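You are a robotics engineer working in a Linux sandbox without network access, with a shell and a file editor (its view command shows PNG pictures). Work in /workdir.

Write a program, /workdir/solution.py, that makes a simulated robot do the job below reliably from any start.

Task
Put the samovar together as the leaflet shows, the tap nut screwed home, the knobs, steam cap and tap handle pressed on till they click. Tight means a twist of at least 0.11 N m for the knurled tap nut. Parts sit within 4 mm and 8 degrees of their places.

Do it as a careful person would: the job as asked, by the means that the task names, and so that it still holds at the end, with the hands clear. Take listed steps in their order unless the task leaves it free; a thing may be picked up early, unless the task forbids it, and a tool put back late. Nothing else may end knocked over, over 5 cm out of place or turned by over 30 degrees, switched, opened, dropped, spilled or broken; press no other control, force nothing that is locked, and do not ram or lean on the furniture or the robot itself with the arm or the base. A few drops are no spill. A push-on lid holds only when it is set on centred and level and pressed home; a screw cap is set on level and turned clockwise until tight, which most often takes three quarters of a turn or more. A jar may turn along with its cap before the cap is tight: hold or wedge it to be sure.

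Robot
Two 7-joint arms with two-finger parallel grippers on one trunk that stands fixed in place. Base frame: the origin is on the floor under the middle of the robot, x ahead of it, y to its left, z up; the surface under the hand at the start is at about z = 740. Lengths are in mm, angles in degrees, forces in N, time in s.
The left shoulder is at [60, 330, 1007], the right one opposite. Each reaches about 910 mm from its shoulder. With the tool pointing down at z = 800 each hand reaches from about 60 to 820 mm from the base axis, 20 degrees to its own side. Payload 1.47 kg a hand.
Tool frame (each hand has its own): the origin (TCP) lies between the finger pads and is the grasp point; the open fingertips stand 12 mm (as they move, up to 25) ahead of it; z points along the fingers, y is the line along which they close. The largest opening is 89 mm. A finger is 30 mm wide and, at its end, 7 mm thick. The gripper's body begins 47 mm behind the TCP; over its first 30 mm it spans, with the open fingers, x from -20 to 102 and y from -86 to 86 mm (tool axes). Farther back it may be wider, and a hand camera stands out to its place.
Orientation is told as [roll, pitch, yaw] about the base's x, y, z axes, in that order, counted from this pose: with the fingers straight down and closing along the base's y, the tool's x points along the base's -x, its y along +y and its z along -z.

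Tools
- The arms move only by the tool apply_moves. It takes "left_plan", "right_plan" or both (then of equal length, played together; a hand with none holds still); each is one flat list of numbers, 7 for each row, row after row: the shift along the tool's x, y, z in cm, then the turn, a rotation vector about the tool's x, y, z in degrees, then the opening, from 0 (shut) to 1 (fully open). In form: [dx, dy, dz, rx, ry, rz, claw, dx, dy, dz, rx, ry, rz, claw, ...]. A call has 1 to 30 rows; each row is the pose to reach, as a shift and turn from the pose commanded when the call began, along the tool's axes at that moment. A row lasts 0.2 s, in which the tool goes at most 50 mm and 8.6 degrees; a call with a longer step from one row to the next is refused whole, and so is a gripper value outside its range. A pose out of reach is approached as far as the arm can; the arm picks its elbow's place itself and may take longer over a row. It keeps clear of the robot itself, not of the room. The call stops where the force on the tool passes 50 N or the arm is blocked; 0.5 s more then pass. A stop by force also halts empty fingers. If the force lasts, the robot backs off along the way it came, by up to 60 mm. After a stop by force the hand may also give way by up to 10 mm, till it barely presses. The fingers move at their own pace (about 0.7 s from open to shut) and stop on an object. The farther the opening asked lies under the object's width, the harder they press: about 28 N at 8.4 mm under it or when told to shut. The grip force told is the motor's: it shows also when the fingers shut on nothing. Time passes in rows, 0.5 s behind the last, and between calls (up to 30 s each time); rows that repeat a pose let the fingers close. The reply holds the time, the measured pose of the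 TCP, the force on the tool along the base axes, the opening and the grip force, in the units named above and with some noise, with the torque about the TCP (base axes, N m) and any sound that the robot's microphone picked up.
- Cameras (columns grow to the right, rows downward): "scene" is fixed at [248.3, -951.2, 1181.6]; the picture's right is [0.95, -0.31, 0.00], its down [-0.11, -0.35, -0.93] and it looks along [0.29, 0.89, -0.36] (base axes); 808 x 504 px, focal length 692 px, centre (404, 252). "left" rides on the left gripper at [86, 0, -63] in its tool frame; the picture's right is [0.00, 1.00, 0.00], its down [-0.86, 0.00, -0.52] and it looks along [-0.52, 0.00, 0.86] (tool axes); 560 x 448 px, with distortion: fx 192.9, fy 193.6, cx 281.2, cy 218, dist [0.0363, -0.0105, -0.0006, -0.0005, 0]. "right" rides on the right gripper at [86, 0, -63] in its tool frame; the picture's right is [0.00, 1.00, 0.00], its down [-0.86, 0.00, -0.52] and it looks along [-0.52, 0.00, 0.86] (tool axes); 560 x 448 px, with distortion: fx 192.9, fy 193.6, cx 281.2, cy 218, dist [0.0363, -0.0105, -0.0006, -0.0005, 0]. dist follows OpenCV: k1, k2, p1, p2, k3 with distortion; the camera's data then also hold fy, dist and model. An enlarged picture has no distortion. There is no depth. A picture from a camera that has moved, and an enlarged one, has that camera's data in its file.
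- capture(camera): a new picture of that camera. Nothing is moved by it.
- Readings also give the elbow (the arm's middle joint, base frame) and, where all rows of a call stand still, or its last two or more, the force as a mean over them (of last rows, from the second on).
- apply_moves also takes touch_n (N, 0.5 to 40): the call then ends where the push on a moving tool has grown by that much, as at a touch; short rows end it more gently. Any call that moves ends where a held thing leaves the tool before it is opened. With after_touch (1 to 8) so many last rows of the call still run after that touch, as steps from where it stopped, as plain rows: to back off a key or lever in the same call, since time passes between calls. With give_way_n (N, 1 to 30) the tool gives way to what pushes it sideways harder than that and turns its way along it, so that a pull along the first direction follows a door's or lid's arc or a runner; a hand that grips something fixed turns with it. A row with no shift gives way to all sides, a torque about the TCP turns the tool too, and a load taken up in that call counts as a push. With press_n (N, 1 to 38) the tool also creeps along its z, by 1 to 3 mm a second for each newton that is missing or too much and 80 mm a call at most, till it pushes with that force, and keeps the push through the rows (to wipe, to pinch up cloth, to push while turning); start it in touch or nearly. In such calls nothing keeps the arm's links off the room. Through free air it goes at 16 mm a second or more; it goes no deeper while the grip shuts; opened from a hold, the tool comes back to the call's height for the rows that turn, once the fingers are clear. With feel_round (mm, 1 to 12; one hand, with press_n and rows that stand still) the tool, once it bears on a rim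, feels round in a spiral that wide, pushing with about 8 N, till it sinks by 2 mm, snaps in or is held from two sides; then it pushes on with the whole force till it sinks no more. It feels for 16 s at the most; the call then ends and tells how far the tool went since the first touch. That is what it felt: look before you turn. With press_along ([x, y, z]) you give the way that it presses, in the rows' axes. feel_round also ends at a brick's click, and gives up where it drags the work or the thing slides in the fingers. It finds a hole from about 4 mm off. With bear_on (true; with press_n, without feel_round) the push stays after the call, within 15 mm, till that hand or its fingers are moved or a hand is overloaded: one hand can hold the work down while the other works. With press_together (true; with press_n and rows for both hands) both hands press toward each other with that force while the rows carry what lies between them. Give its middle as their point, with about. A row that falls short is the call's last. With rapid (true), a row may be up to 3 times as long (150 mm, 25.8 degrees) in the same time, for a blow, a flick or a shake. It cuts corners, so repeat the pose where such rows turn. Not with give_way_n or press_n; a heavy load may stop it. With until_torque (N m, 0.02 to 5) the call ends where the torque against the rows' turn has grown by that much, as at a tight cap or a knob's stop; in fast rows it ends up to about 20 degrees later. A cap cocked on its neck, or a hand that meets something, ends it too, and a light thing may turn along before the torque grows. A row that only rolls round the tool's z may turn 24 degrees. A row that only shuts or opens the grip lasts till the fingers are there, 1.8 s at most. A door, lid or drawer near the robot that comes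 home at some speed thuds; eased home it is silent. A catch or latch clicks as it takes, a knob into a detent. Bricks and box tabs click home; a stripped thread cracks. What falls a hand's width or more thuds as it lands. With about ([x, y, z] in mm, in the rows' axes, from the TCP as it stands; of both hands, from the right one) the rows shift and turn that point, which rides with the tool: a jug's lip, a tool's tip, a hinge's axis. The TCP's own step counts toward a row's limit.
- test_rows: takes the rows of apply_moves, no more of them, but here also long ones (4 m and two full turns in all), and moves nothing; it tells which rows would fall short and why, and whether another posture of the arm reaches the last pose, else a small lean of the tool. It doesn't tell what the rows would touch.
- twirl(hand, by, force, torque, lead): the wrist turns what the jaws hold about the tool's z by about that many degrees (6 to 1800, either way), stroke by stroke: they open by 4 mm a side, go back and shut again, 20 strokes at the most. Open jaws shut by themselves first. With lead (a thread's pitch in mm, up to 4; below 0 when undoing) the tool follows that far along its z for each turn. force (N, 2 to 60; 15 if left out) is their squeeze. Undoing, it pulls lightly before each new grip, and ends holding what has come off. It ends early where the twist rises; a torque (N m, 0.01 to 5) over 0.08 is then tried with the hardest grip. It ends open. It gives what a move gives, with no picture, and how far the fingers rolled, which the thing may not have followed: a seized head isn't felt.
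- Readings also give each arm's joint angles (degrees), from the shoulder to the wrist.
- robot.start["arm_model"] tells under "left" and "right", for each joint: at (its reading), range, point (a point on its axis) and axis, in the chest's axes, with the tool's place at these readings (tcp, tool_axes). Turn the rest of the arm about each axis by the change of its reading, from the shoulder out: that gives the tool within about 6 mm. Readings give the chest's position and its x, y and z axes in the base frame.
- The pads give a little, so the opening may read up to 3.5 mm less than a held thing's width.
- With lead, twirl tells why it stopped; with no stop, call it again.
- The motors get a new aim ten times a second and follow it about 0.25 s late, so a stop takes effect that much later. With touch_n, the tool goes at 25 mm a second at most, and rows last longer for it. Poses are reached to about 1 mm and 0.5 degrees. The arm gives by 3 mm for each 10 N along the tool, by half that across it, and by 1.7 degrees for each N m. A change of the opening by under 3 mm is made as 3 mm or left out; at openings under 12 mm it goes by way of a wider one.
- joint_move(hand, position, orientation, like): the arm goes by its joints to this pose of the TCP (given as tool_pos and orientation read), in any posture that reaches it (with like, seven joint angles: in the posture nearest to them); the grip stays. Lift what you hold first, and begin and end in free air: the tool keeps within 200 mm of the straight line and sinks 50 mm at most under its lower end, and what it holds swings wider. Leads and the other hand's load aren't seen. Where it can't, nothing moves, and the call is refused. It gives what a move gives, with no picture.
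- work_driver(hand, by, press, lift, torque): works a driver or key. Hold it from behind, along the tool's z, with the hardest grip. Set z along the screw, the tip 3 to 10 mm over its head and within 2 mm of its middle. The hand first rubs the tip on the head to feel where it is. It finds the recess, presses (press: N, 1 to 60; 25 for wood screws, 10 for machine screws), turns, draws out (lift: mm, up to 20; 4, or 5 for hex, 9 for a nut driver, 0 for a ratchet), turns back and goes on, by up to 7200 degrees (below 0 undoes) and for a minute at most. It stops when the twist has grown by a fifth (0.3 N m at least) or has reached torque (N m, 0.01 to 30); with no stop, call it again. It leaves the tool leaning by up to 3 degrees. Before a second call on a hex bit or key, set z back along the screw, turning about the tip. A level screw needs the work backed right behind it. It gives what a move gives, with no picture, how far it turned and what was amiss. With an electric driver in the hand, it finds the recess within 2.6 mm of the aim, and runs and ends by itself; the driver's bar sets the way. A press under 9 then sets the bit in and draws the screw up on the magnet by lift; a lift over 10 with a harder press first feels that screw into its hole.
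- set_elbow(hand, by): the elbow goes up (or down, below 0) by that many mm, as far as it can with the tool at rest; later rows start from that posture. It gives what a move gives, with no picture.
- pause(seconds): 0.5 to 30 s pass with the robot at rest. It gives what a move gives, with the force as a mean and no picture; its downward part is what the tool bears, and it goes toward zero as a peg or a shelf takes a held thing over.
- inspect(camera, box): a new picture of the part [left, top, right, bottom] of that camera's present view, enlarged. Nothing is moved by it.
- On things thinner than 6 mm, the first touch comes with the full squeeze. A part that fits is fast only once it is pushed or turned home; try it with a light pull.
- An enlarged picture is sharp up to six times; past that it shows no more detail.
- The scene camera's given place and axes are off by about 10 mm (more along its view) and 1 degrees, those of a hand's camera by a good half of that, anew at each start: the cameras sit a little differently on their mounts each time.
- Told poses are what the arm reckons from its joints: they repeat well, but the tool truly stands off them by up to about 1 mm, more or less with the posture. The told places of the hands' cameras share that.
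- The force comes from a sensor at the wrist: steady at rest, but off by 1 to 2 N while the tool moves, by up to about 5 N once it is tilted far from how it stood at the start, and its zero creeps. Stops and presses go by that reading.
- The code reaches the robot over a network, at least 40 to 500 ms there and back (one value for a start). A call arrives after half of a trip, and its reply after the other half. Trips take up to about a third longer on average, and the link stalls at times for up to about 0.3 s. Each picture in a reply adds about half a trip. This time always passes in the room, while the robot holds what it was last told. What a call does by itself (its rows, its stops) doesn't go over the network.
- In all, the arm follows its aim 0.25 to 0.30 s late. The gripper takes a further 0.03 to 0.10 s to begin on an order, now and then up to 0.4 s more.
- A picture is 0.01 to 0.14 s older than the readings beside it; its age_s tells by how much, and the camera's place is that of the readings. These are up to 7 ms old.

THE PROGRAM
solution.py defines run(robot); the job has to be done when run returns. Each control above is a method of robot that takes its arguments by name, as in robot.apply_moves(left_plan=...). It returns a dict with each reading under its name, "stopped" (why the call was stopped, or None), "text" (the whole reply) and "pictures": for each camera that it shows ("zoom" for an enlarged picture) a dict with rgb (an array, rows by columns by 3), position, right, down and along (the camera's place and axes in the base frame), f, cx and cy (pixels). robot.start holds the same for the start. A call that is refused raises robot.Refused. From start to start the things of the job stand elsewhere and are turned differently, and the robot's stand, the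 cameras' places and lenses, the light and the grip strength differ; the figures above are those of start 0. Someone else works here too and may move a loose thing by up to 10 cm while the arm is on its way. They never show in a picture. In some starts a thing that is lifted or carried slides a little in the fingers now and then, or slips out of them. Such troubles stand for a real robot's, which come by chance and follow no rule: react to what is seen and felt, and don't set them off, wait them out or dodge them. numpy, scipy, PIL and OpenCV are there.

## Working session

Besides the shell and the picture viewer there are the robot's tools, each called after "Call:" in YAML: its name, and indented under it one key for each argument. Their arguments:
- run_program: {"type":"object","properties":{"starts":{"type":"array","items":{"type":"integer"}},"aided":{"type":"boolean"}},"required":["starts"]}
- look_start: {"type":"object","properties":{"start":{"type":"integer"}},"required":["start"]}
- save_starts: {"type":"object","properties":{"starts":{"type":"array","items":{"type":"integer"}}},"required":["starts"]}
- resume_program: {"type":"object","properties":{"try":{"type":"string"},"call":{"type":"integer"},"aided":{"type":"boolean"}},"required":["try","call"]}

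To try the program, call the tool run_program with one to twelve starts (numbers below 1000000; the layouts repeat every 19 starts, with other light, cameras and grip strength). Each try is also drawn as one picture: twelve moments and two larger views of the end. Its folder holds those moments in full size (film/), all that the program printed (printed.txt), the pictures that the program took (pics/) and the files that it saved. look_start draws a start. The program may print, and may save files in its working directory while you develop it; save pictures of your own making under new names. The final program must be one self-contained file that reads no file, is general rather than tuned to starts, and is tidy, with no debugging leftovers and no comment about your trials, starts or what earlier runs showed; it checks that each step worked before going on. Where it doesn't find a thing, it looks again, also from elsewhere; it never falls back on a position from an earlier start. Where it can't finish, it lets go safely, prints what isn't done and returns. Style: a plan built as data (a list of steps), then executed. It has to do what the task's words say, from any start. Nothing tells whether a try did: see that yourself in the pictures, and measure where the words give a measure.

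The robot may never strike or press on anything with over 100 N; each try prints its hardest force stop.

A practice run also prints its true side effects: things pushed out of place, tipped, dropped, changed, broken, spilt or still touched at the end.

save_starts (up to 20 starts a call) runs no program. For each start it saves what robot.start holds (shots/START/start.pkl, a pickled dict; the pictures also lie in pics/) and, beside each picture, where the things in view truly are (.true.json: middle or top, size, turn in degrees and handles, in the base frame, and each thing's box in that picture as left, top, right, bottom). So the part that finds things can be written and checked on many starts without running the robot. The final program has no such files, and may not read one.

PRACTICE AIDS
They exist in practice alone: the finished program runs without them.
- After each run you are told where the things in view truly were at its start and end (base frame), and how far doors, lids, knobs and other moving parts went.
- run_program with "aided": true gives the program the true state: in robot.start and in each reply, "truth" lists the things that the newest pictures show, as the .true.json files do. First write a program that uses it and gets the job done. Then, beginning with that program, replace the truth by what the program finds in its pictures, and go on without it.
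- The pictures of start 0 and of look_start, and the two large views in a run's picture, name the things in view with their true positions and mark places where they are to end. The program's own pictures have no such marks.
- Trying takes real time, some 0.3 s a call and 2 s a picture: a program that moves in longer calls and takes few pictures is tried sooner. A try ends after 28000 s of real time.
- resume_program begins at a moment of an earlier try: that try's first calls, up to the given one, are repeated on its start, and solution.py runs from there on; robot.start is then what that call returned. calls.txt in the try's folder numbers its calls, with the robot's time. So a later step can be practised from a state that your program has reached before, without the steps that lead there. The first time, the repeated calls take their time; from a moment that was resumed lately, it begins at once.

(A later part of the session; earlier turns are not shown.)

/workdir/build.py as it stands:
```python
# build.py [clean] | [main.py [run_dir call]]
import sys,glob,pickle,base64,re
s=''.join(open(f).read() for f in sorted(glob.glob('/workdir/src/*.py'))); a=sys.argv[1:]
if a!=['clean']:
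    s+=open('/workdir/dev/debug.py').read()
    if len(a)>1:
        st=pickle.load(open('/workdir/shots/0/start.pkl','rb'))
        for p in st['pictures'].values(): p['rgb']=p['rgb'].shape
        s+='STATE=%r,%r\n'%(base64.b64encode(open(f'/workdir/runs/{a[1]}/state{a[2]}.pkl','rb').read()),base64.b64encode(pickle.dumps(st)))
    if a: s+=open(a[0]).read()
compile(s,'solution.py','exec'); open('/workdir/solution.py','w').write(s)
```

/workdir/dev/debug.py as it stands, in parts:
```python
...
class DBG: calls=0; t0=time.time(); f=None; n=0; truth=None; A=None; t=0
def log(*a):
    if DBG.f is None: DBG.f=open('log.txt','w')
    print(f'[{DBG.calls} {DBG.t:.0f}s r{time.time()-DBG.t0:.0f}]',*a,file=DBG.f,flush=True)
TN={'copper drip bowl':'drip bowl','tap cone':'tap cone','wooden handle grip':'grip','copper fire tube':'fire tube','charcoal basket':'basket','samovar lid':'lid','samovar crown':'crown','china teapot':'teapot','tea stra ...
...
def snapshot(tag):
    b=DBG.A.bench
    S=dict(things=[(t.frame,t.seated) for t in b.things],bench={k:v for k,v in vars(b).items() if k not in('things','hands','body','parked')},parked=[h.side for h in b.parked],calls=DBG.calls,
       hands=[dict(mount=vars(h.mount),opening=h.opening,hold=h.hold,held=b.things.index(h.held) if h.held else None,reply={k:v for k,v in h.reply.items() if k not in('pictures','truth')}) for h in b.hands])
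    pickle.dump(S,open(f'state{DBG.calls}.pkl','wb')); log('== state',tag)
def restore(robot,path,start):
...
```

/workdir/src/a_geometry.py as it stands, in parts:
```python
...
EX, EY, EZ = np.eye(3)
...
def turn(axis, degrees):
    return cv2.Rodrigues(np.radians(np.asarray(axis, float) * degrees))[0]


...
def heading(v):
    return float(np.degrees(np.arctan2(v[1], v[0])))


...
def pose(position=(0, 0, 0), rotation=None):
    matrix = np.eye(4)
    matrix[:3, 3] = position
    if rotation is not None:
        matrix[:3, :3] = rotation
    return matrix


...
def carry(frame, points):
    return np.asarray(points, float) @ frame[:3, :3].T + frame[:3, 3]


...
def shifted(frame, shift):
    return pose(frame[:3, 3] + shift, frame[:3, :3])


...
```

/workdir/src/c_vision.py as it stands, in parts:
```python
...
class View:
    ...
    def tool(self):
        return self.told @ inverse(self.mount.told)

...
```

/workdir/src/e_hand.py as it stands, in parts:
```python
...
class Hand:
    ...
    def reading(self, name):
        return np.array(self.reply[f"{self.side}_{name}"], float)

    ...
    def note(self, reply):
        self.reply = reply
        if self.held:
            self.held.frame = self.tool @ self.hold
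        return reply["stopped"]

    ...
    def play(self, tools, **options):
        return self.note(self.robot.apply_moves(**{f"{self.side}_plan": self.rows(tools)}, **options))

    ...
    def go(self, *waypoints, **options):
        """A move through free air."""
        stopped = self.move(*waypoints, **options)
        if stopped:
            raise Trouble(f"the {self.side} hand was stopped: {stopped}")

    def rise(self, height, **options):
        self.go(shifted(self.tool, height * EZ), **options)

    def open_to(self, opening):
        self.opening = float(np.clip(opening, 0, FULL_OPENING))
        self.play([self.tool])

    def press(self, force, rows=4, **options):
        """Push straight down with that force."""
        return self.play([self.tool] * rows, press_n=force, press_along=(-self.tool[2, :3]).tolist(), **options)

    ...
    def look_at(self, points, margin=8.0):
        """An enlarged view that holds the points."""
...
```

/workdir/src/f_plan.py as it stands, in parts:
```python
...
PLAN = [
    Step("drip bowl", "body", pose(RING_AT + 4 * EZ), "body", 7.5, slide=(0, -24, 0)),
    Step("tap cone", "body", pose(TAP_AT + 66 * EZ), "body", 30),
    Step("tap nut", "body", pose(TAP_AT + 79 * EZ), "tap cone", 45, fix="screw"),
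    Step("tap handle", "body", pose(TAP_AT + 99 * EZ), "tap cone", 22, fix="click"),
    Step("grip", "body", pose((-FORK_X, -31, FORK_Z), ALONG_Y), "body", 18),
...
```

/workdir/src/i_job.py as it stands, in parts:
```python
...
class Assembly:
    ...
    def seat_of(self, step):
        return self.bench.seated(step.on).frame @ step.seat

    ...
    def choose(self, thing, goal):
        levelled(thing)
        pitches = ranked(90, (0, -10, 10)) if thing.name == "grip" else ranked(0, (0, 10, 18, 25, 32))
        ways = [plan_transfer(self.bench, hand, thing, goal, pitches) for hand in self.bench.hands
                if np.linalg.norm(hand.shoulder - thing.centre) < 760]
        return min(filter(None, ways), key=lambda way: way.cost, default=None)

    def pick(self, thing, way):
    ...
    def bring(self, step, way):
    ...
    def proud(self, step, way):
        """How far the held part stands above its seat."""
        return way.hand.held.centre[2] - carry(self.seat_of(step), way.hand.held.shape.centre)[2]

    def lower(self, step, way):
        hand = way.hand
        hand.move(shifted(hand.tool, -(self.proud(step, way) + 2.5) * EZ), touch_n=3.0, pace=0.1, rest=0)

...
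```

```bash
cd /workdir && sed -n 69,92p runs/008_start18/log.txt | cut -c1-300; sed -n 216,284p runs/008_start18/log.txt | cut -c1-260
```

```text
[75 158s r248] == state tap cone
[75 158s r248]   plan tap cone right cost 0.8 pitch 0 open 32
[76 164s r254]     r 20  [401.9, -449.3, 826.8] [-0.1, 0.0, 156.8] F [0.0, 0.2, -0.5] Tz 0.0 w 32.5 0.0 j7 5.5 
[77 164s r255]   see pick tap cone 0.96 moved [ 1.63  0.39  0.   -0.19 -0.06 -0.05] at [ 404.42 -448.17  744.  ] lean 0.4 err (array([ 0.34,  0.97, -0.  ]), 0, -136.0)
[78 165s r256]     r 2  [404.2, -447.3, 820.6] [0.4, 0.5, 156.8] F [-0.1, 0.1, -0.6] Tz 0.0 w 32.5 0.1 j7 6.5 
[79 167s r257]     r 2 {'touch_n': 8.0} [404.3, -447.5, 798.3] [0.4, 0.5, 156.8] F [0.0, 0.3, -0.3] Tz 0.01 w 32.5 0.1 j7 5.6 
[80 168s r259]     r 1  [404.3, -447.6, 798.3] [0.4, 0.0, 156.8] F [-0.2, 0.3, -0.3] Tz 0.01 w 10.1 27.8 j7 5.5 
[81 169s r261]     r 2  [404.8, -447.9, 813.2] [0.4, 0.0, 156.8] F [-0.2, 0.6, -0.9] Tz 0.0 w 10.1 28.1 j7 6.1 
[82 174s r268]     r 19  [351.2, -31.3, 891.0] [0.1, 0.0, -135.1] F [0.0, 0.3, -1.0] Tz 0.01 w 10.1 28.2 j7 -0.5 
[83 174s r269]   see see_held tap cone 0.8 moved [ 0.42 -0.32  0.19 -0.58 -0.5  -0.01] at [351.57 -30.44 837.21] lean 0.9 err (array([0.27, 0.73, 0.2 ]), 1, -68.0)
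[83 174s r270]   see see_guide body 0.92 moved [-0.1   1.   -0.1  -0.02 -0.09  0.5 ] at [469.28 -29.64 739.63] lean 0.1 err (array([-0.85, -0.21, -0.47]), 0, -89.0)
[84 176s r271]     r 3  [351.4, -31.3, 889.0] [-0.3, -0.2, -135.1] F [0.2, 0.5, -0.6] Tz 0.01 w 10.1 27.9 j7 -0.9 
[85 176s r272]   see see_held tap cone 0.8 moved [ 0.05  0.08  0.15 -0.03  0.06 -0.  ] at [351.33 -30.29 835.19] lean 0.3 err (array([0.24, 0.82, 0.18]), 0, -68.0)
[85 176s r272]   see see_guide body 0.96 moved [ 0.04  0.89  0.01 -0.01 -0.01  0.44] at [469.33 -28.75 739.63] lean 0.1 err (array([-0.81,  0.28, -0.47]), 0, -89.0)
[86 178s r274]     r 3  [351.0, -32.4, 889.2] [-0.3, -0.2, -135.1] F [-0.4, 0.6, -0.7] Tz 0.0 w 10.1 28.0 j7 -1.0 
[87 178s r275]   see see_held tap cone 0.78 moved [ 0.02  0.06  0.11 -0.02  0.06 -0.  ] at [350.95 -31.27 834.82] lean 0.3 err (array([-0.11,  0.85, -0.18]), 0, -68.0)
[87 178s r275]   see see_guide body 0.95 moved [ 0.05  0.65 -0.05 -0.03 -0.02  0.33] at [469.37 -28.1  739.58] lean 0.2 err (array([-0.78,  0.66, -0.54]), 0, -89.0)
[87 178s r275]   proud 29.51
[88 180s r278]     r 8 {'touch_n': 3.0} [351.0, -32.7, 880.3] [-0.4, -0.1, -135.1] F [0.0, 0.6, -0.7] Tz 0.0 w 10.1 28.1 j7 -1.0 stopped in row 4 (right hand): the force on the tool changed by as much as was asked; the commanded pose now lies on the row's line, as far along as the tool got
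[88 180s r278]   proud 21.13
[89 189s r295]     r 4 {'press_n': 8.0, 'press_along': '.', 'feel_round': 3.0} [350.6, -32.0, 859.9] [-0.2, 0.2, -134.9] F [0.4, 0.1, -0.3] Tz 0.0 w 10.1 27.7 j7 0.0 the right tool went since the first touch: [-0.8, 0.2, -0.3]|stopped in row 4 (right hand): it sank and bears again, or is held from t
[90 190s r296]     r 1  [350.6, -32.1, 859.9] [-0.2, 0.2, -134.9] F [-0.1, 0.2, -0.3] Tz 0.0 w 21.6 0.0 j7 0.0 
[91 192s r297]     r 3  [350.5, -31.6, 890.3] [-0.1, 0.2, -134.9] F [0.0, 0.4, -0.5] Tz -0.01 w 21.6 0.0 j7 -1.1 
[92 192s r298]   see check tap cone 0.97 moved [-0.24  1.03  0.02  0.26 -0.13  0.01] at [351.05 -30.59 806.07] lean 0.7 err (array([-0.2 ,  1.3 ,  0.07]), 0, -67.0)
[179 377s r618] == state steam cap
[179 377s r619]   plan steam cap right cost 1.4 pitch 0 open 39
[180 384s r624]     l 22  [329.7, 484.8, 1078.0] [0.1, 0.1, -30.0] F [-0.4, 0.4, 0.0] Tz 0.0 w 64.4 0.0 j7 118.6 
[181 387s r626]     r 12  [359.5, -419.9, 795.5] [0.1, 0.2, 140.4] F [-0.4, 0.6, -0.3] Tz 0.0 w 38.9 0.1 j7 26.0 
[182 387s r627]   see pick steam cap 0.99 moved [ 0.62  1.57 -0.18 -0.16  0.07 -0.07] at [ 359.68 -417.66  743.82] lean 0.2 err 
[183 388s r628]     r 2  [359.2, -417.3, 788.1] [0.1, 0.2, 140.9] F [-0.2, 0.6, 0.0] Tz 0.0 w 38.9 0.1 j7 25.7 
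[184 390s r629]     r 2 {'touch_n': 8.0} [360.1, -417.4, 771.8] [0.2, -0.2, 140.9] F [-0.5, 0.7, -0.4] Tz 0.01 w 38.9 0.0 j7 24.6 
[185 391s r630]     r 1  [360.1, -417.3, 771.8] [0.2, -0.2, 140.9] F [-0.2, 0.6, 0.2] Tz 0.01 w 16.8 27.8 j7 24.6 
[186 392s r631]     r 2  [359.8, -417.6, 786.2] [0.2, -0.2, 140.9] F [-0.2, 0.9, -0.4] Tz 0.0 w 16.8 28.3 j7 25.4 
[187 397s r637]     r 20  [420.7, -29.1, 941.6] [0.2, -0.6, -163.3] F [-0.1, 0.5, -0.6] Tz 0.01 w 16.8 28.6 j7 23.5 
[188 397s r638]   see see_held steam cap 0.97 moved [ 0.17 -0.07  0.18 -0.04 -0.11 -0.  ] at [420.52 -27.99 913.74] lean 0.4 err 
[188 397s r638]   see see_guide lid 0.81 moved [-0.44  0.88 -0.09 -0.02 -0.04 -0.66] at [469.13 -27.73 884.05] lean 0.2 err (array([0.16, 0.32, 0.05]), 0, -89.0)
[189 399s r639]     r 3  [419.4, -30.0, 941.5] [0.2, -0.6, -163.3] F [-0.3, 0.2, -0.6] Tz 0.0 w 16.8 28.0 j7 23.5 
[190 399s r640]   see see_held steam cap 0.97 moved [ 0.05  0.02  0.14  0.06 -0.01 -0.  ] at [419.37 -29.01 913.87] lean 0.4 err 
[190 399s r640]   see see_guide lid 0.83 moved [-0.1  -0.47 -0.05 -0.01 -0.04 -0.2 ] at [469.03 -28.21 884.  ] lean 0.2 err (array([ 0.05, -0.15, -0.  ]), 0, -89.0)
[190 399s r640]   proud 17.83
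[191 401s r643]     r 5 {'touch_n': 3.0} [419.8, -29.3, 926.0] [0.2, -0.6, -163.3] F [-0.2, 0.5, -0.3] Tz 0.02 w 16.8 28.3 j7 23.8 stopped in row 5 (right hand): the force on the tool changed by as much as was asked; the commanded pose now lies on the row's li
[192 403s r649]     r 8 {'press_n': 36.0, 'press_along': '.'} [421.6, -28.1, 921.8] [0.5, 1.0, -163.4] F [-10.1, -7.4, 36.2] Tz -0.12 w 16.5 27.8 j7 25.1 
[193 405s r654]     r 1  [421.3, -28.5, 922.0] [0.6, 1.0, -163.4] F [-0.3, 0.5, -0.4] Tz 0.01 w 28.8 0.0 j7 25.0 
[194 406s r655]     r 3  [420.3, -30.3, 929.8] [0.1, -0.5, -163.4] F [-0.5, 0.6, -0.6] Tz 0.0 w 28.8 0.1 j7 23.8 
[195 406s r655]   see check steam cap 0.79 moved [-2.66  0.49  1.51  0.34 -1.07  0.04] at [419.69 -27.75 895.66] lean 2.6 err 
[195 406s r655] == state knob
[195 406s r656]   plan knob right cost 0.9 pitch 0 open 42
[196 411s r659]     r 17  [316.5, -404.6, 803.0] [0.0, -0.1, -167.1] F [0.0, 0.8, -0.4] Tz 0.01 w 41.7 0.0 j7 -22.2 
[197 411s r660]   see pick knob 0.88 moved [ 0.16  1.1  -0.11 -0.06 -0.01  0.01] at [ 315.48 -403.53  743.89] lean 0.1 err (array([ 0.47,  0.48, -0.11]), 0, -143.0)
[198 413s r661]     r 2  [315.2, -403.2, 796.3] [0.0, -0.1, -167.6] F [-0.5, 0.7, -0.6] Tz 0.01 w 41.7 0.0 j7 -21.5 
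[199 414s r662]     r 2 {'touch_n': 8.0} [315.0, -403.8, 774.2] [0.2, 0.2, -167.6] F [-0.3, 0.7, -0.6] Tz 0.0 w 41.7 0.0 j7 -22.1 
[200 416s r663]     r 1  [315.1, -403.8, 774.4] [0.2, 0.2, -167.6] F [-0.4, 0.9, -0.5] Tz 0.01 w 19.9 27.7 j7 -22.1 
[201 417s r664]     r 2  [315.7, -403.8, 789.8] [0.2, 0.2, -167.6] F [-0.2, 0.5, -1.0] Tz 0.0 w 19.9 27.9 j7 -21.7 
[202 422s r670]     r 21  [468.1, 23.0, 946.6] [0.0, 0.2, -104.4] F [0.1, 0.7, -0.3] Tz 0.02 w 19.9 28.0 j7 -32.6 
[203 422s r670]   see see_held knob 0.89 moved [ 0.4   0.51  0.78  0.94 -0.74  0.06] at [468.39  24.95 916.98] lean 1.2 err (array([0.25, 1.76, 0.98]), 0, -80.0)
[203 422s r670]   see see_guide lid 0.85 moved [ 0.45  0.48  0.07 -0.   -0.04 -0.95] at [469.49 -27.73 884.07] lean 0.2 err (array([-1.51,  0.33,  0.07]), 0, -89.0)
[204 424s r672]     r 3  [470.3, 22.6, 944.7] [-0.1, -1.3, -104.4] F [-0.3, 0.8, -0.6] Tz 0.0 w 19.9 27.6 j7 -32.0 
[205 424s r673]   see see_held knob 0.88 moved [-0.03  0.25  0.29 -0.05  0.24 -0.  ] at [469.93  24.2  915.13] lean 0.5 err (array([-0.07,  2.3 ,  1.13]), 2, -80.0)
[205 424s r673]   see see_guide lid 0.84 moved [-0.22  0.19 -0.01 -0.01 -0.02 -0.08] at [469.27 -27.54 884.06] lean 0.2 err (array([-1.73,  0.53,  0.06]), 0, -89.0)
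[206 426s r674]     r 3  [469.5, 22.7, 943.6] [-0.5, -0.8, -104.4] F [-0.1, 0.8, -0.4] Tz 0.01 w 19.9 27.7 j7 -32.5 
[207 426s r675]   see see_held knob 0.89 moved [-0.01 -0.01 -0.05  0.04 -0.07  0.  ] at [468.66  24.48 914.18] lean 0.3 err (array([-0.29,  1.45,  1.18]), 1, -80.0)
[207 426s r675]   see see_guide lid 0.84 moved [-0.05 -0.2  -0.22  0.01 -0.    0.32] at [469.21 -27.73 883.84] lean 0.2 err (array([-1.79,  0.33, -0.16]), 0, -89.0)
[208 427s r677]     r 3  [469.3, 22.9, 944.7] [-0.1, -1.3, -104.4] F [-0.3, 0.8, -0.5] Tz 0.01 w 19.9 27.6 j7 -31.9 
[208 427s r677]   proud 19.57
[209 429s r679]     r 6 {'touch_n': 3.0} [469.3, 23.6, 935.9] [-0.1, -1.4, -104.4] F [-0.5, 0.5, -0.8] Tz 0.01 w 19.9 28.0 j7 -31.7 stopped in row 4 (right hand): the force on the tool changed by as much as was asked; the commanded pose now lies on the row's l
[210 431s r684]     r 8 {'press_n': 36.0, 'press_along': '.'} [472.0, 26.6, 921.3] [1.0, -0.6, -104.3] F [-9.2, -5.7, 33.8] Tz 0.01 w 19.6 27.9 j7 -31.1 
[211 433s r690]     r 1  [472.5, 26.2, 922.5] [1.0, -0.6, -104.3] F [-0.1, 0.6, -0.5] Tz 0.0 w 31.1 0.1 j7 -31.1 
[212 434s r691]     r 3  [470.8, 23.5, 927.6] [0.0, -1.2, -104.3] F [-0.1, 0.7, -0.6] Tz 0.01 w 31.1 0.0 j7 -31.8 
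[213 434s r692]   see check knob 0.36 moved [2.98 2.05 0.67 0.35 1.77 0.04] at [475.82  29.28 892.48] lean 0.6 err (array([ 3.93,  5.22, -5.52]), 0, -81.0)
[213 434s r692] == state knob
[213 434s r704]   plan knob right cost 5.5 pitch 10 open 42
[213 434s r715]   plan knob left cost 5.1 pitch 10 open 42
[214 464s r733]     r 23  [330.5, -485.1, 1077.6] [-0.1, -0.2, -174.9] F [-0.1, 0.5, -0.4] Tz 0.01 w 31.1 0.0 j7 -23.5 
[215 470s r738]     l 26  [238.7, -264.1, 807.0] [0.0, 10.2, -157.7] F [-0.5, 0.5, 0.0] Tz -0.03 w 41.7 0.0 j7 84.4 
[216 472s r738]     l 4  [238.3, -264.3, 802.8] [0.1, 10.1, -157.6] F [-0.4, 0.5, 0.1] Tz -0.02 w 41.7 0.1 j7 84.3 
[217 472s r739]   see pick knob 0.89 moved [-0.24 -2.36  0.25  0.    0.   -0.04] at [ 245.84 -263.53  740.25] lean 0.1 err (array([ 0.83, -0.52,  0.25]), 0, -11.0)
[218 473s r740]     l 2  [238.8, -266.0, 794.1] [0.1, 10.1, -157.6] F [-0.5, 0.6, -0.4] Tz -0.04 w 41.7 0.1 j7 85.8 
[219 475s r741]     l 2 {'touch_n': 8.0} [238.7, -266.6, 773.4] [-0.2, 9.7, -157.7] F [-0.6, 0.5, 0.3] Tz -0.03 w 41.7 0.0 j7 89.5 
[220 476s r742]     l 1  [238.7, -266.8, 773.9] [0.0, 9.6, -157.6] F [-0.6, 0.5, 0.7] Tz -0.03 w 19.6 27.9 j7 89.4 
[221 477s r743]     l 2  [238.9, -265.8, 788.1] [0.0, 9.6, -157.6] F [-0.6, 0.5, -0.5] Tz -0.03 w 19.6 27.7 j7 89.3 
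[222 482s r748]     l 18  [469.6, -88.1, 948.9] [-0.2, 9.1, -90.2] F [-0.7, 0.7, -0.1] Tz -0.02 w 19.6 28.0 j7 121.9 
[223 482s r749]   see see_held knob 0.94 moved [-0.36  1.08  0.66  1.08 -0.17 -0.  ] at [469.77 -80.   916.24] lean 0.6 err (array([0.74, 0.88, 1.24]), 0, 57.0)
[223 482s r749]   see see_guide lid 0.91 moved [ 1.88 -0.66 -0.08  0.03 -0.01 -0.5 ] at [471.09 -28.39 883.75] lean 0.2 err (array([ 0.09, -0.34, -0.25]), 0, -91.0)
[224 483s r750]     l 3  [470.9, -88.6, 947.7] [0.1, 8.5, -90.1] F [-0.7, 0.6, 0.3] Tz -0.01 w 19.6 28.0 j7 121.7 
[225 483s r751]   see see_held knob 0.93 moved [-0.03  0.1   0.13  0.    0.1  -0.  ] at [470.74 -80.42 915.22] lean 0.4 err (array([0.67, 1.58, 1.22]), 1, 57.0)
[225 483s r751]   see see_guide lid 0.9 moved [-0.02 -0.05 -0.07  0.01 -0.01 -0.19] at [471.07 -28.44 883.68] lean 0.2 err (array([ 0.06, -0.39, -0.32]), 0, -91.0)
[225 483s r751]   proud 19.36
[226 485s r754]     l 6 {'touch_n': 3.0} [470.7, -89.0, 941.0] [0.1, 8.5, -90.1] F [-0.3, 0.8, 0.1] Tz -0.01 w 19.6 28.0 j7 122.3 stopped in row 4 (left hand): the force on the tool changed by as much as was asked; the commanded pose now lies on the row's line
[227 488s r760]     l 8 {'press_n': 36.0, 'press_along': '.'} [471.9, -90.3, 918.7] [0.2, 8.0, -89.9] F [-7.9, 3.9, 29.6] Tz 0.0 w 19.6 27.9 j7 121.5 heard: snap
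[228 490s r765]     l 1  [472.4, -90.4, 918.7] [0.2, 7.9, -89.8] F [-1.0, 0.7, -0.3] Tz -0.02 w 31.1 0.1 j7 121.4 
[229 491s r766]     l 3  [470.5, -88.4, 929.6] [-0.1, 8.5, -89.8] F [-0.4, 0.4, -0.1] Tz -0.01 w 31.1 0.1 j7 121.5 
[230 491s r767]   see check knob 0.37 moved [ 0.76 -1.4  -0.09 -1.28 -0.31 -0.02] at [472.38 -83.6  885.52] lean 1.9 err (array([  0.26,  -3.26, -11.49]), 0, 59.0)
[230 491s r767] == state crown
```

```bash
cd /workdir
cat > dev/main.py <<'E'
def tr(name): return [(q['centre'],q['tilt'],q['yaw']) for q in DBG.truth if TN.get(q['name'])==name]
def main(robot):
    A=restore(robot,*STATE); b=A.bench
    step=PLAN[2]; nut=next(t for t in b.things if t.name=='tap nut')
    way=A.choose(nut,A.seat_of(step)); h=way.hand
    A.pick(nut,way); A.bring(step,way); A.lower(step,way)
    if A.proud(step,way)>12: h.press(6.0,feel_round=3.0); A.proud(step,way); A.lower(step,way)
    A.proud(step,way)
    def look():
        v=h.look_at(carry(nut.frame,nut.shape.cloud),20); cv2.imwrite(f'n{DBG.calls}.jpg',v.rgb[...,::-1]); log('truth',tr('tap nut'),tr('body'),tr('tap cone'))
    look(); log([q for q in DBG.truth if 'nut' in q['name']])
    h.held=None
    across=b.body.frame[:3,0]
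    def rel(): return (heading(h.tool[:3,1])-heading(across)+90)%180-90
    for k in range(7):
        log('rel',rel())
        h.open_to(37); h.go(h.tool@pose(rotation=turn(EZ,rel()-50))); h.open_to(0)
        for j in range(4):
            s=h.play([h.tool@pose(rotation=turn(EZ,a)) for a in (6,12,18,24,24,24)],press_n=3.0,until_torque=0.15)
            if s: break
        look()
        if s: break
    h.note(robot.pause(seconds=.5))
    for j in range(3):
        h.play([h.tool@pose(rotation=turn(EZ,a)) for a in (2,2,2)])
        if abs(h.reading('wrist_torque')[2])>.25: break
    look()
    h.open_to(37); h.rise(40); look()
E
python3 build.py dev/main.py 008_start18 92; sed -n 90,95p runs/008_start18/calls.txt | cut -c1-150
```

```text
90 190.4 s apply_moves
91 191.7 s apply_moves
92 191.8 s inspect
93 195.9 s apply_moves
94 196.0 s inspect
95 197.3 s apply_moves
```

Call:
resume_program:
  try: "008_start18"
  call: 92
  aided: true

```text
start 18: the program ran to its end; ended at 286 s after 63 calls; force stops 0; side effects: none; picture: runs/009_start18/film.png
truly, at the start (base frame, mm): samovar body middle [416.0, -30.0, 815.0], turned -88.0 degrees; copper drip bowl middle [411.0, -291.0, 757.0], turned -2.0 degrees; tap cone middle [404.0, -449.0, 767.0], turned -136.0 degrees; wooden handle grip middle [315.0, -230.0, 754.0], turned -90.0 degrees; wooden handle grip middle [315.0, -285.0, 754.0], turned -90.0 degrees; copper fire tube middle [530.0, 189.0, 814.0], turned -94.0 degrees; charcoal basket middle [505.0, -235.0, 782.0], turned -90.0 degrees; samovar lid middle [353.0, 334.0, 759.0], turned -91.0 degrees; samovar crown middle [338.0, 183.0, 765.0], turned 45.0 degrees; china teapot middle [522.0, 345.0, 779.0], turned 145.0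 degrees; tea strainer middle [505.0, -320.0, 766.0], turned -90.0 degrees; china teapot lid middle [505.0, -410.0, 759.0], turned -90.0 degrees; knurled tap nut middle [367.0, -355.0, 750.0], turned -112.0 degrees; tap handle middle [447.0, -381.0, 751.0], turned -113.0 degrees; black lid knob middle [245.0, -263.0, 751.0], turned -11.0 degrees; black lid knob middle [316.0, -406.0, 755.0], turned -143.0 degrees
truly, at the end (base frame, mm): samovar body middle [416.0, -30.0, 815.0], turned -88.0 degrees; copper drip bowl middle [325.0, -32.0, 760.0], turned 43.0 degrees; tap cone middle [351.0, -32.0, 829.0], turned -67.0 degrees; wooden handle grip middle [315.0, -230.0, 754.0], turned -90.0 degrees; wooden handle grip middle [315.0, -285.0, 754.0], turned -90.0 degrees; copper fire tube middle [530.0, 189.0, 814.0], turned -94.0 degrees; charcoal basket middle [505.0, -235.0, 782.0], turned -90.0 degrees; samovar lid middle [353.0, 334.0, 759.0], turned -91.0 degrees; samovar crown middle [338.0, 183.0, 765.0], turned 45.0 degrees; china teapot middle [522.0, 345.0, 779.0], turned 145.0 degrees; tea strainer middle [505.0, -320.0, 766.0], turned -90.0 degrees; china teapot lid middle [505.0, -410.0, 759.0], turned -90.0 degrees; knurled tap nut middle [351.0, -32.0, 829.0], turned -172.0 degrees; tap handle middle [447.0, -381.0, 751.0], turned -113.0 degrees; black lid knob middle [245.0, -263.0, 751.0], turned -11.0 degrees; black lid knob middle [316.0, -406.0, 755.0], turned -143.0 degrees
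```

```bash
cd /workdir && sed -n '9,200p' runs/009_start18/log.txt | sed -e "s/'press_n': 3.0, 'until_torque': 0.15/P/" | cut -c1-230
```

```text
[100 205s r256]   see see_held tap nut 0.92 moved [-0.24 -0.27 -0.01 -0.24  0.33 -0.01] at [350.71 -29.2  861.6 ] lean 0.5 err (array([-0.28,  0.86, -0.4 ]), 0, -63.0)
[100 205s r256]   see see_guide tap cone 0.85 moved [ 0.34 -0.09 -0.02 -0.01 -0.   -0.  ] at [351.39 -30.69 806.05] lean 0.7 err (array([0.14, 1.21, 0.04]), 0, -67.0)
[101 207s r260]     r 3  [351.6, -32.0, 891.6] [-0.2, 0.1, -148.8] F [0.0, 0.4, -0.9] Tz 0.01 w 27.2 27.9 j7 12.5 
[102 207s r261]   see see_held tap nut 0.92 moved [-0.   -0.   -0.    0.01 -0.02 -0.  ] at [351.29 -30.83 863.74] lean 0.1 err (array([-0.72,  1.17, -0.26]), 0, -63.0)
[102 207s r261]   see see_guide tap cone 0.82 moved [-0.09 -0.17 -0.04 -0.01 -0.01 -0.  ] at [351.3  -30.86 806.01] lean 0.7 err (array([0.05, 1.05, 0.  ]), 0, -67.0)
[103 209s r264]     r 3  [350.4, -32.4, 890.4] [-0.2, 0.1, -148.8] F [0.0, 0.4, -1.0] Tz 0.01 w 27.2 28.3 j7 12.5 
[104 209s r265]   see see_held tap nut 0.92 moved [-0.01  0.01 -0.01  0.    0.02 -0.01] at [350.15 -31.21 862.75] lean 0.1 err (array([ 0.15,  0.8 , -0.25]), 0, -63.0)
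[104 209s r265]   see see_guide tap cone 0.82 moved [ 0.08  0.17  0.03 -0.01 -0.01 -0.  ] at [351.38 -30.69 806.03] lean 0.7 err (array([0.13, 1.22, 0.03]), 0, -67.0)
[105 210s r268]     r 3  [351.4, -31.6, 891.3] [0.2, 0.4, -148.8] F [0.0, 0.5, -1.0] Tz 0.0 w 27.2 28.6 j7 13.0 
[105 210s r268]   proud 45.21
[106 213s r277]     r 12 {'touch_n': 3.0} [351.5, -31.9, 853.6] [0.2, 0.3, -148.8] F [0.2, 0.2, 0.2] Tz 0.0 w 27.2 27.6 j7 14.7 stopped in row 11 (right hand): the force on the tool changed by as much as was asked; the commanded p
[106 213s r277]   proud 7.51
[106 213s r277]   proud 7.51
[107 213s r278] truth [([351.0, -32.0, 832.0], 0, -63.0)] [([416.0, -30.0, 815.0], 0, -88.0)] [([351.0, -32.0, 829.0], 0, -67.0)]
[107 213s r278] [{'name': 'knurled tap nut', 'centre': [351.0, -32.0, 832.0], 'size': [27.0, 27.0, 12.0], 'yaw': -63.0, 'tilt': 0, 'foot_top_z': [826.0, 838.0]}]
[107 213s r278] rel 29.73738394100016
[108 214s r280]     r 1  [351.4, -32.0, 853.5] [0.2, 0.2, -148.8] F [-0.3, 0.5, -0.6] Tz 0.0 w 37.5 0.0 j7 14.7 
[109 216s r282]     r 5  [351.4, -31.9, 853.5] [0.2, 0.2, -128.5] F [0.1, 0.6, -0.6] Tz -0.01 w 37.5 0.0 j7 -5.7 
[110 217s r284]     r 1  [351.5, -32.0, 853.5] [0.3, 0.2, -128.5] F [0.2, 0.0, -0.2] Tz 0.02 w 27.2 27.7 j7 -5.6 
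[111 219s r290]     r 6 {P} [351.5, -31.8, 853.4] [0.3, 0.2, -152.5] F [-0.7, -0.8, 2.2] Tz 0.02 w 27.2 28.2 j7 18.6 
[112 221s r297]     r 6 {P} [351.5, -31.7, 853.2] [0.3, 0.3, -176.7] F [-1.0, -0.6, 2.4] Tz 0.02 w 27.2 28.2 j7 42.9 
[113 223s r303]     r 6 {P} [351.2, -31.7, 853.0] [0.1, 0.3, 159.6] F [-0.8, -0.4, 2.7] Tz 0.02 w 27.2 28.0 j7 66.6 
[114 225s r309]     r 6 {P} [351.3, -31.6, 852.9] [0.1, 0.4, 135.6] F [-0.9, -0.6, 2.4] Tz 0.03 w 27.2 28.0 j7 90.6 
[115 225s r310] truth [([351.0, -32.0, 831.0], 0, -159.0)] [([416.0, -30.0, 815.0], 0, -88.0)] [([351.0, -32.0, 829.0], 0, -67.0)]
[115 225s r310] rel -45.86226698871906
[116 226s r312]     r 1  [351.1, -31.8, 851.1] [-0.1, 0.3, 135.5] F [-0.2, 0.5, -0.4] Tz 0.01 w 37.5 0.1 j7 90.6 
[117 230s r316]     r 14  [351.0, -31.7, 850.8] [0.1, 0.3, -128.4] F [-0.1, 0.6, -0.8] Tz 0.0 w 37.5 0.1 j7 -5.8 
[118 231s r318]     r 1  [351.4, -31.9, 850.9] [0.1, 0.2, -128.4] F [-0.2, 0.2, -0.3] Tz -0.02 w 27.2 28.3 j7 -5.8 
[119 233s r324]     r 6 {P} [351.3, -31.8, 850.7] [0.1, 0.3, -152.4] F [-1.8, -1.1, 4.4] Tz 0.02 w 27.2 27.9 j7 18.3 
[120 234s r330]     r 6 {P} [351.3, -31.6, 850.6] [-0.1, 0.3, -176.7] F [-0.6, -0.1, 2.4] Tz 0.02 w 27.2 28.4 j7 42.7 
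[121 236s r336]     r 6 {P} [351.3, -31.6, 850.6] [-0.2, 0.4, 159.2] F [-0.5, -0.3, 2.6] Tz 0.01 w 27.2 27.7 j7 67.0 
[122 238s r341]     r 6 {P} [351.3, -31.6, 850.4] [-0.4, 0.4, 135.4] F [-0.1, 1.5, 3.9] Tz 0.03 w 27.2 28.1 j7 90.9 
[123 238s r343] truth [([351.0, -32.0, 831.0], 0, 105.0)] [([416.0, -30.0, 815.0], 0, -88.0)] [([351.0, -32.0, 829.0], 0, -67.0)]
[123 238s r343] rel -46.058776312494786
[124 240s r346]     r 1  [351.2, -31.6, 850.3] [-0.3, 0.4, 135.4] F [0.0, 0.4, -0.7] Tz 0.0 w 37.5 0.0 j7 90.9 
[125 243s r350]     r 14  [351.6, -31.9, 848.3] [0.2, 0.3, -128.4] F [-0.1, 0.5, -0.7] Tz 0.0 w 37.5 0.0 j7 -5.6 
[126 244s r352]     r 1  [351.4, -31.7, 848.3] [0.1, 0.3, -128.4] F [-1.0, 1.3, -0.3] Tz 0.03 w 27.2 27.4 j7 -5.7 
[127 246s r359]     r 6 {P} [351.4, -31.5, 848.2] [0.1, 0.0, -152.5] F [-1.8, -0.7, 4.1] Tz 0.02 w 27.2 28.2 j7 18.5 
[128 248s r365]     r 6 {P} [351.4, -31.4, 848.0] [0.0, 0.0, -176.6] F [-1.9, -0.8, 4.5] Tz 0.02 w 27.2 28.1 j7 42.6 
[129 250s r371]     r 6 {P} [351.5, -31.6, 847.7] [0.0, 0.3, 159.4] F [-1.7, -0.8, 4.9] Tz 0.03 w 27.2 27.8 j7 67.0 
[130 252s r377]     r 6 {P} [351.5, -31.5, 847.5] [-0.1, 0.3, 135.6] F [0.6, 3.2, 1.4] Tz 0.02 w 27.2 27.7 j7 90.8 
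[131 252s r378] truth [([351.0, -32.0, 830.0], 0, 8.0)] [([416.0, -30.0, 815.0], 0, -88.0)] [([351.0, -32.0, 829.0], 0, -67.0)]
[131 252s r378] rel -45.86104526506563
[132 253s r381]     r 1  [351.1, -32.2, 846.0] [-0.1, 0.3, 135.6] F [-0.1, 0.7, -0.7] Tz 0.01 w 37.2 0.1 j7 90.9 
[133 256s r385]     r 14  [351.3, -31.7, 846.0] [0.3, 0.0, -128.7] F [-0.1, 0.6, -0.7] Tz 0.0 w 37.2 0.0 j7 -4.8 
[134 258s r387]     r 1  [351.4, -31.8, 846.0] [0.3, 0.0, -128.8] F [0.1, 0.4, -0.5] Tz 0.0 w 27.2 28.0 j7 -4.7 
[135 259s r391]     r 6 {P} [351.3, -31.7, 845.9] [0.3, 0.1, -152.6] F [-1.6, -1.4, 4.1] Tz 0.02 w 27.2 28.3 j7 19.1 
[136 261s r396]     r 6 {P} [351.3, -31.6, 845.7] [0.2, 0.2, -176.7] F [-0.5, -0.2, 2.0] Tz 0.03 w 27.2 28.0 j7 43.2 
[137 263s r401]     r 6 {P} [351.3, -31.6, 845.6] [0.1, 0.2, 159.4] F [-1.7, -1.0, 4.6] Tz 0.03 w 27.2 28.1 j7 67.1 
[138 265s r406]     r 6 {P} [351.3, -31.6, 845.4] [0.0, 0.3, 135.6] F [-0.3, 2.1, 3.8] Tz 0.03 w 27.2 27.9 j7 91.0 
[139 265s r407] truth [([351.0, -32.0, 830.0], 0, -87.0)] [([416.0, -30.0, 815.0], 0, -88.0)] [([351.0, -32.0, 829.0], 0, -67.0)]
[139 265s r407] rel -45.86156886198043
[140 267s r410]     r 1  [351.2, -31.6, 845.3] [0.0, 0.3, 135.6] F [-0.1, 0.3, -0.4] Tz 0.0 w 37.2 0.0 j7 91.0 
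[141 270s r414]     r 14  [351.1, -31.9, 843.5] [0.1, 0.3, -128.7] F [-0.1, 0.4, -0.6] Tz 0.0 w 37.2 0.0 j7 -5.0 
[142 271s r415]     r 1  [351.3, -32.0, 843.8] [0.1, 0.3, -128.7] F [-0.1, 0.6, -0.6] Tz 0.03 w 27.2 28.0 j7 -5.0 
[143 273s r421]     r 6 {P} [351.1, -31.8, 843.6] [0.1, 0.3, -152.5] F [-1.0, -0.1, 2.1] Tz -0.01 w 27.2 28.0 j7 18.9 
[144 275s r426]     r 6 {P} [351.1, -31.6, 843.5] [0.0, 0.3, -176.9] F [-1.8, -1.1, 4.6] Tz 0.02 w 27.2 27.9 j7 43.4 
[145 277s r431]     r 6 {P} [351.1, -31.4, 843.3] [0.0, 0.4, 159.2] F [-1.0, 0.0, 2.7] Tz 0.02 w 27.2 27.4 j7 67.6 
[146 278s r435]     r 6 {P} [350.7, -31.1, 843.5] [-0.5, 0.5, 151.5] F [-0.3, 1.3, 0.3] Tz -0.02 w 27.2 27.7 j7 75.2 stopped in row 3 (right hand): the torque grew by the amount asked; the commanded pose is now the measured one
[147 278s r435] truth [([351.0, -32.0, 829.0], 0, -167.0)] [([416.0, -30.0, 815.0], 0, -88.0)] [([351.0, -32.0, 829.0], 0, -67.0)]
[148 279s r439]     r 0 {'seconds': 0.5} [350.7, -31.1, 843.5] [-0.4, 0.5, 151.5] F [-0.3, 0.5, -0.2] Tz -0.02 w 27.2 27.3 j7 75.2 
[149 281s r442]     r 3  [350.7, -31.1, 843.5] [-0.4, 0.6, 150.1] F [-0.3, 0.6, -0.6] Tz 0.03 w 27.2 27.8 j7 76.7 
[150 282s r445]     r 3  [350.7, -31.0, 843.5] [-0.5, 0.6, 148.0] F [0.0, 0.7, -0.6] Tz 0.04 w 27.2 27.8 j7 79.0 
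[151 283s r448]     r 3  [350.7, -31.0, 843.5] [-0.5, 0.6, 146.0] F [-0.4, 0.6, -0.5] Tz 0.05 w 27.2 27.9 j7 81.0 
[152 283s r449] truth [([351.0, -32.0, 829.0], 0, -172.0)] [([416.0, -30.0, 815.0], 0, -88.0)] [([351.0, -32.0, 829.0], 0, -67.0)]
[153 284s r451]     r 1  [350.8, -31.1, 843.5] [-0.4, 0.2, 146.0] F [-0.2, 0.5, -0.6] Tz 0.0 w 37.2 0.1 j7 80.3 
[154 286s r452]     r 3  [351.2, -31.0, 883.0] [-0.4, 0.2, 146.0] F [-0.1, 0.9, -0.6] Tz 0.0 w 37.2 0.2 j7 78.4 
[155 286s r453] truth [([351.0, -32.0, 829.0], 0, -172.0)] [([416.0, -30.0, 815.0], 0, -88.0)] [([351.0, -32.0, 829.0], 0, -67.0)]
[155 286s r453] == state end
```

```bash
cd /workdir && cat > dev/main.py <<'E'
def tr(name): return [(q['centre'],q['tilt'],q['yaw']) for q in DBG.truth if TN.get(q['name'])==name]
def main(robot):
    A=restore(robot,*STATE); b=A.bench
    step=PLAN[2]; nut=next(t for t in b.things if t.name=='tap nut')
    way=A.choose(nut,A.seat_of(step)); h=way.hand
    A.pick(nut,way); A.bring(step,way); A.lower(step,way)
    if A.proud(step,way)>12: h.press(6.0,feel_round=3.0); A.proud(step,way); A.lower(step,way)
    def look():
        v=h.look_at(carry(nut.frame,nut.shape.cloud),20); cv2.imwrite(f'n{DBG.calls}.jpg',v.rgb[...,::-1]); log('truth',tr('tap nut'),tr('body'),tr('tap cone'))
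    h.held=None
    across=b.body.frame[:3,0]
    def rel(): return (heading(h.tool[:3,1])-heading(across)+90)%180-90
    start=h.tool@pose(rotation=turn(EZ,rel()-50))
    for k in range(9):
        start=shifted(start,-.5*EZ)
        h.open_to(36); h.go(start); h.open_to(0)
        s=h.play([h.tool@pose([0,0,1.5],turn(EZ,a)) for a in list(range(5,101,5))+[100,100]],until_torque=0.05)
        look()
        if s: break
    h.open_to(36); h.go(start); h.open_to(0); snapshot('tight')
    for j in range(26):
        h.play([h.tool@pose(rotation=turn(EZ,a)) for a in (3,3,3)])
        if j%4==3: look()
    h.open_to(37); h.rise(40); look()
E
python3 build.py dev/main.py 008_start18 92
```

```text
(no output)
```

Call:
resume_program:
  try: "008_start18"
  call: 92
  aided: true

```text
start 18: the program ran to its end; ended at 379 s after 97 calls; force stops 0; side effects: none; picture: runs/010_start18/film.png
truly, at the start (base frame, mm): samovar body middle [416.0, -30.0, 815.0], turned -88.0 degrees; copper drip bowl middle [411.0, -291.0, 757.0], turned -2.0 degrees; tap cone middle [404.0, -449.0, 767.0], turned -136.0 degrees; wooden handle grip middle [315.0, -230.0, 754.0], turned -90.0 degrees; wooden handle grip middle [315.0, -285.0, 754.0], turned -90.0 degrees; copper fire tube middle [530.0, 189.0, 814.0], turned -94.0 degrees; charcoal basket middle [505.0, -235.0, 782.0], turned -90.0 degrees; samovar lid middle [353.0, 334.0, 759.0], turned -91.0 degrees; samovar crown middle [338.0, 183.0, 765.0], turned 45.0 degrees; china teapot middle [522.0, 345.0, 779.0], turned 145.0 degrees; tea strainer middle [505.0, -320.0, 766.0], turned -90.0 degrees; china teapot lid middle [505.0, -410.0, 759.0], turned -90.0 degrees; knurled tap nut middle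 [367.0, -355.0, 750.0], turned -112.0 degrees; tap handle middle [447.0, -381.0, 751.0], turned -113.0 degrees; black lid knob middle [245.0, -263.0, 751.0], turned -11.0 degrees; black lid knob middle [316.0, -406.0, 755.0], turned -143.0 degrees
truly, at the end (base frame, mm): samovar body middle [416.0, -30.0, 815.0], turned -88.0 degrees; copper drip bowl middle [325.0, -32.0, 760.0], turned 43.0 degrees; tap cone middle [351.0, -32.0, 829.0], turned -67.0 degrees; wooden handle grip middle [315.0, -230.0, 754.0], turned -90.0 degrees; wooden handle grip middle [315.0, -285.0, 754.0], turned -90.0 degrees; copper fire tube middle [530.0, 189.0, 814.0], turned -94.0 degrees; charcoal basket middle [505.0, -235.0, 782.0], turned -90.0 degrees; samovar lid middle [353.0, 334.0, 759.0], turned -91.0 degrees; samovar crown middle [338.0, 183.0, 765.0], turned 45.0 degrees; china teapot middle [522.0, 345.0, 779.0], turned 145.0 degrees; tea strainer middle [505.0, -320.0, 766.0], turned -90.0 degrees; china teapot lid middle [505.0, -410.0, 759.0], turned -90.0 degrees; knurled tap nut middle [351.0, -32.0, 827.0], turned 43.0 degrees; tap handle middle [447.0, -381.0, 751.0], turned -113.0 degrees; black lid knob middle [245.0, -263.0, 751.0], turned -11.0 degrees; black lid knob middle [316.0, -406.0, 755.0], turned -143.0 degrees
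```

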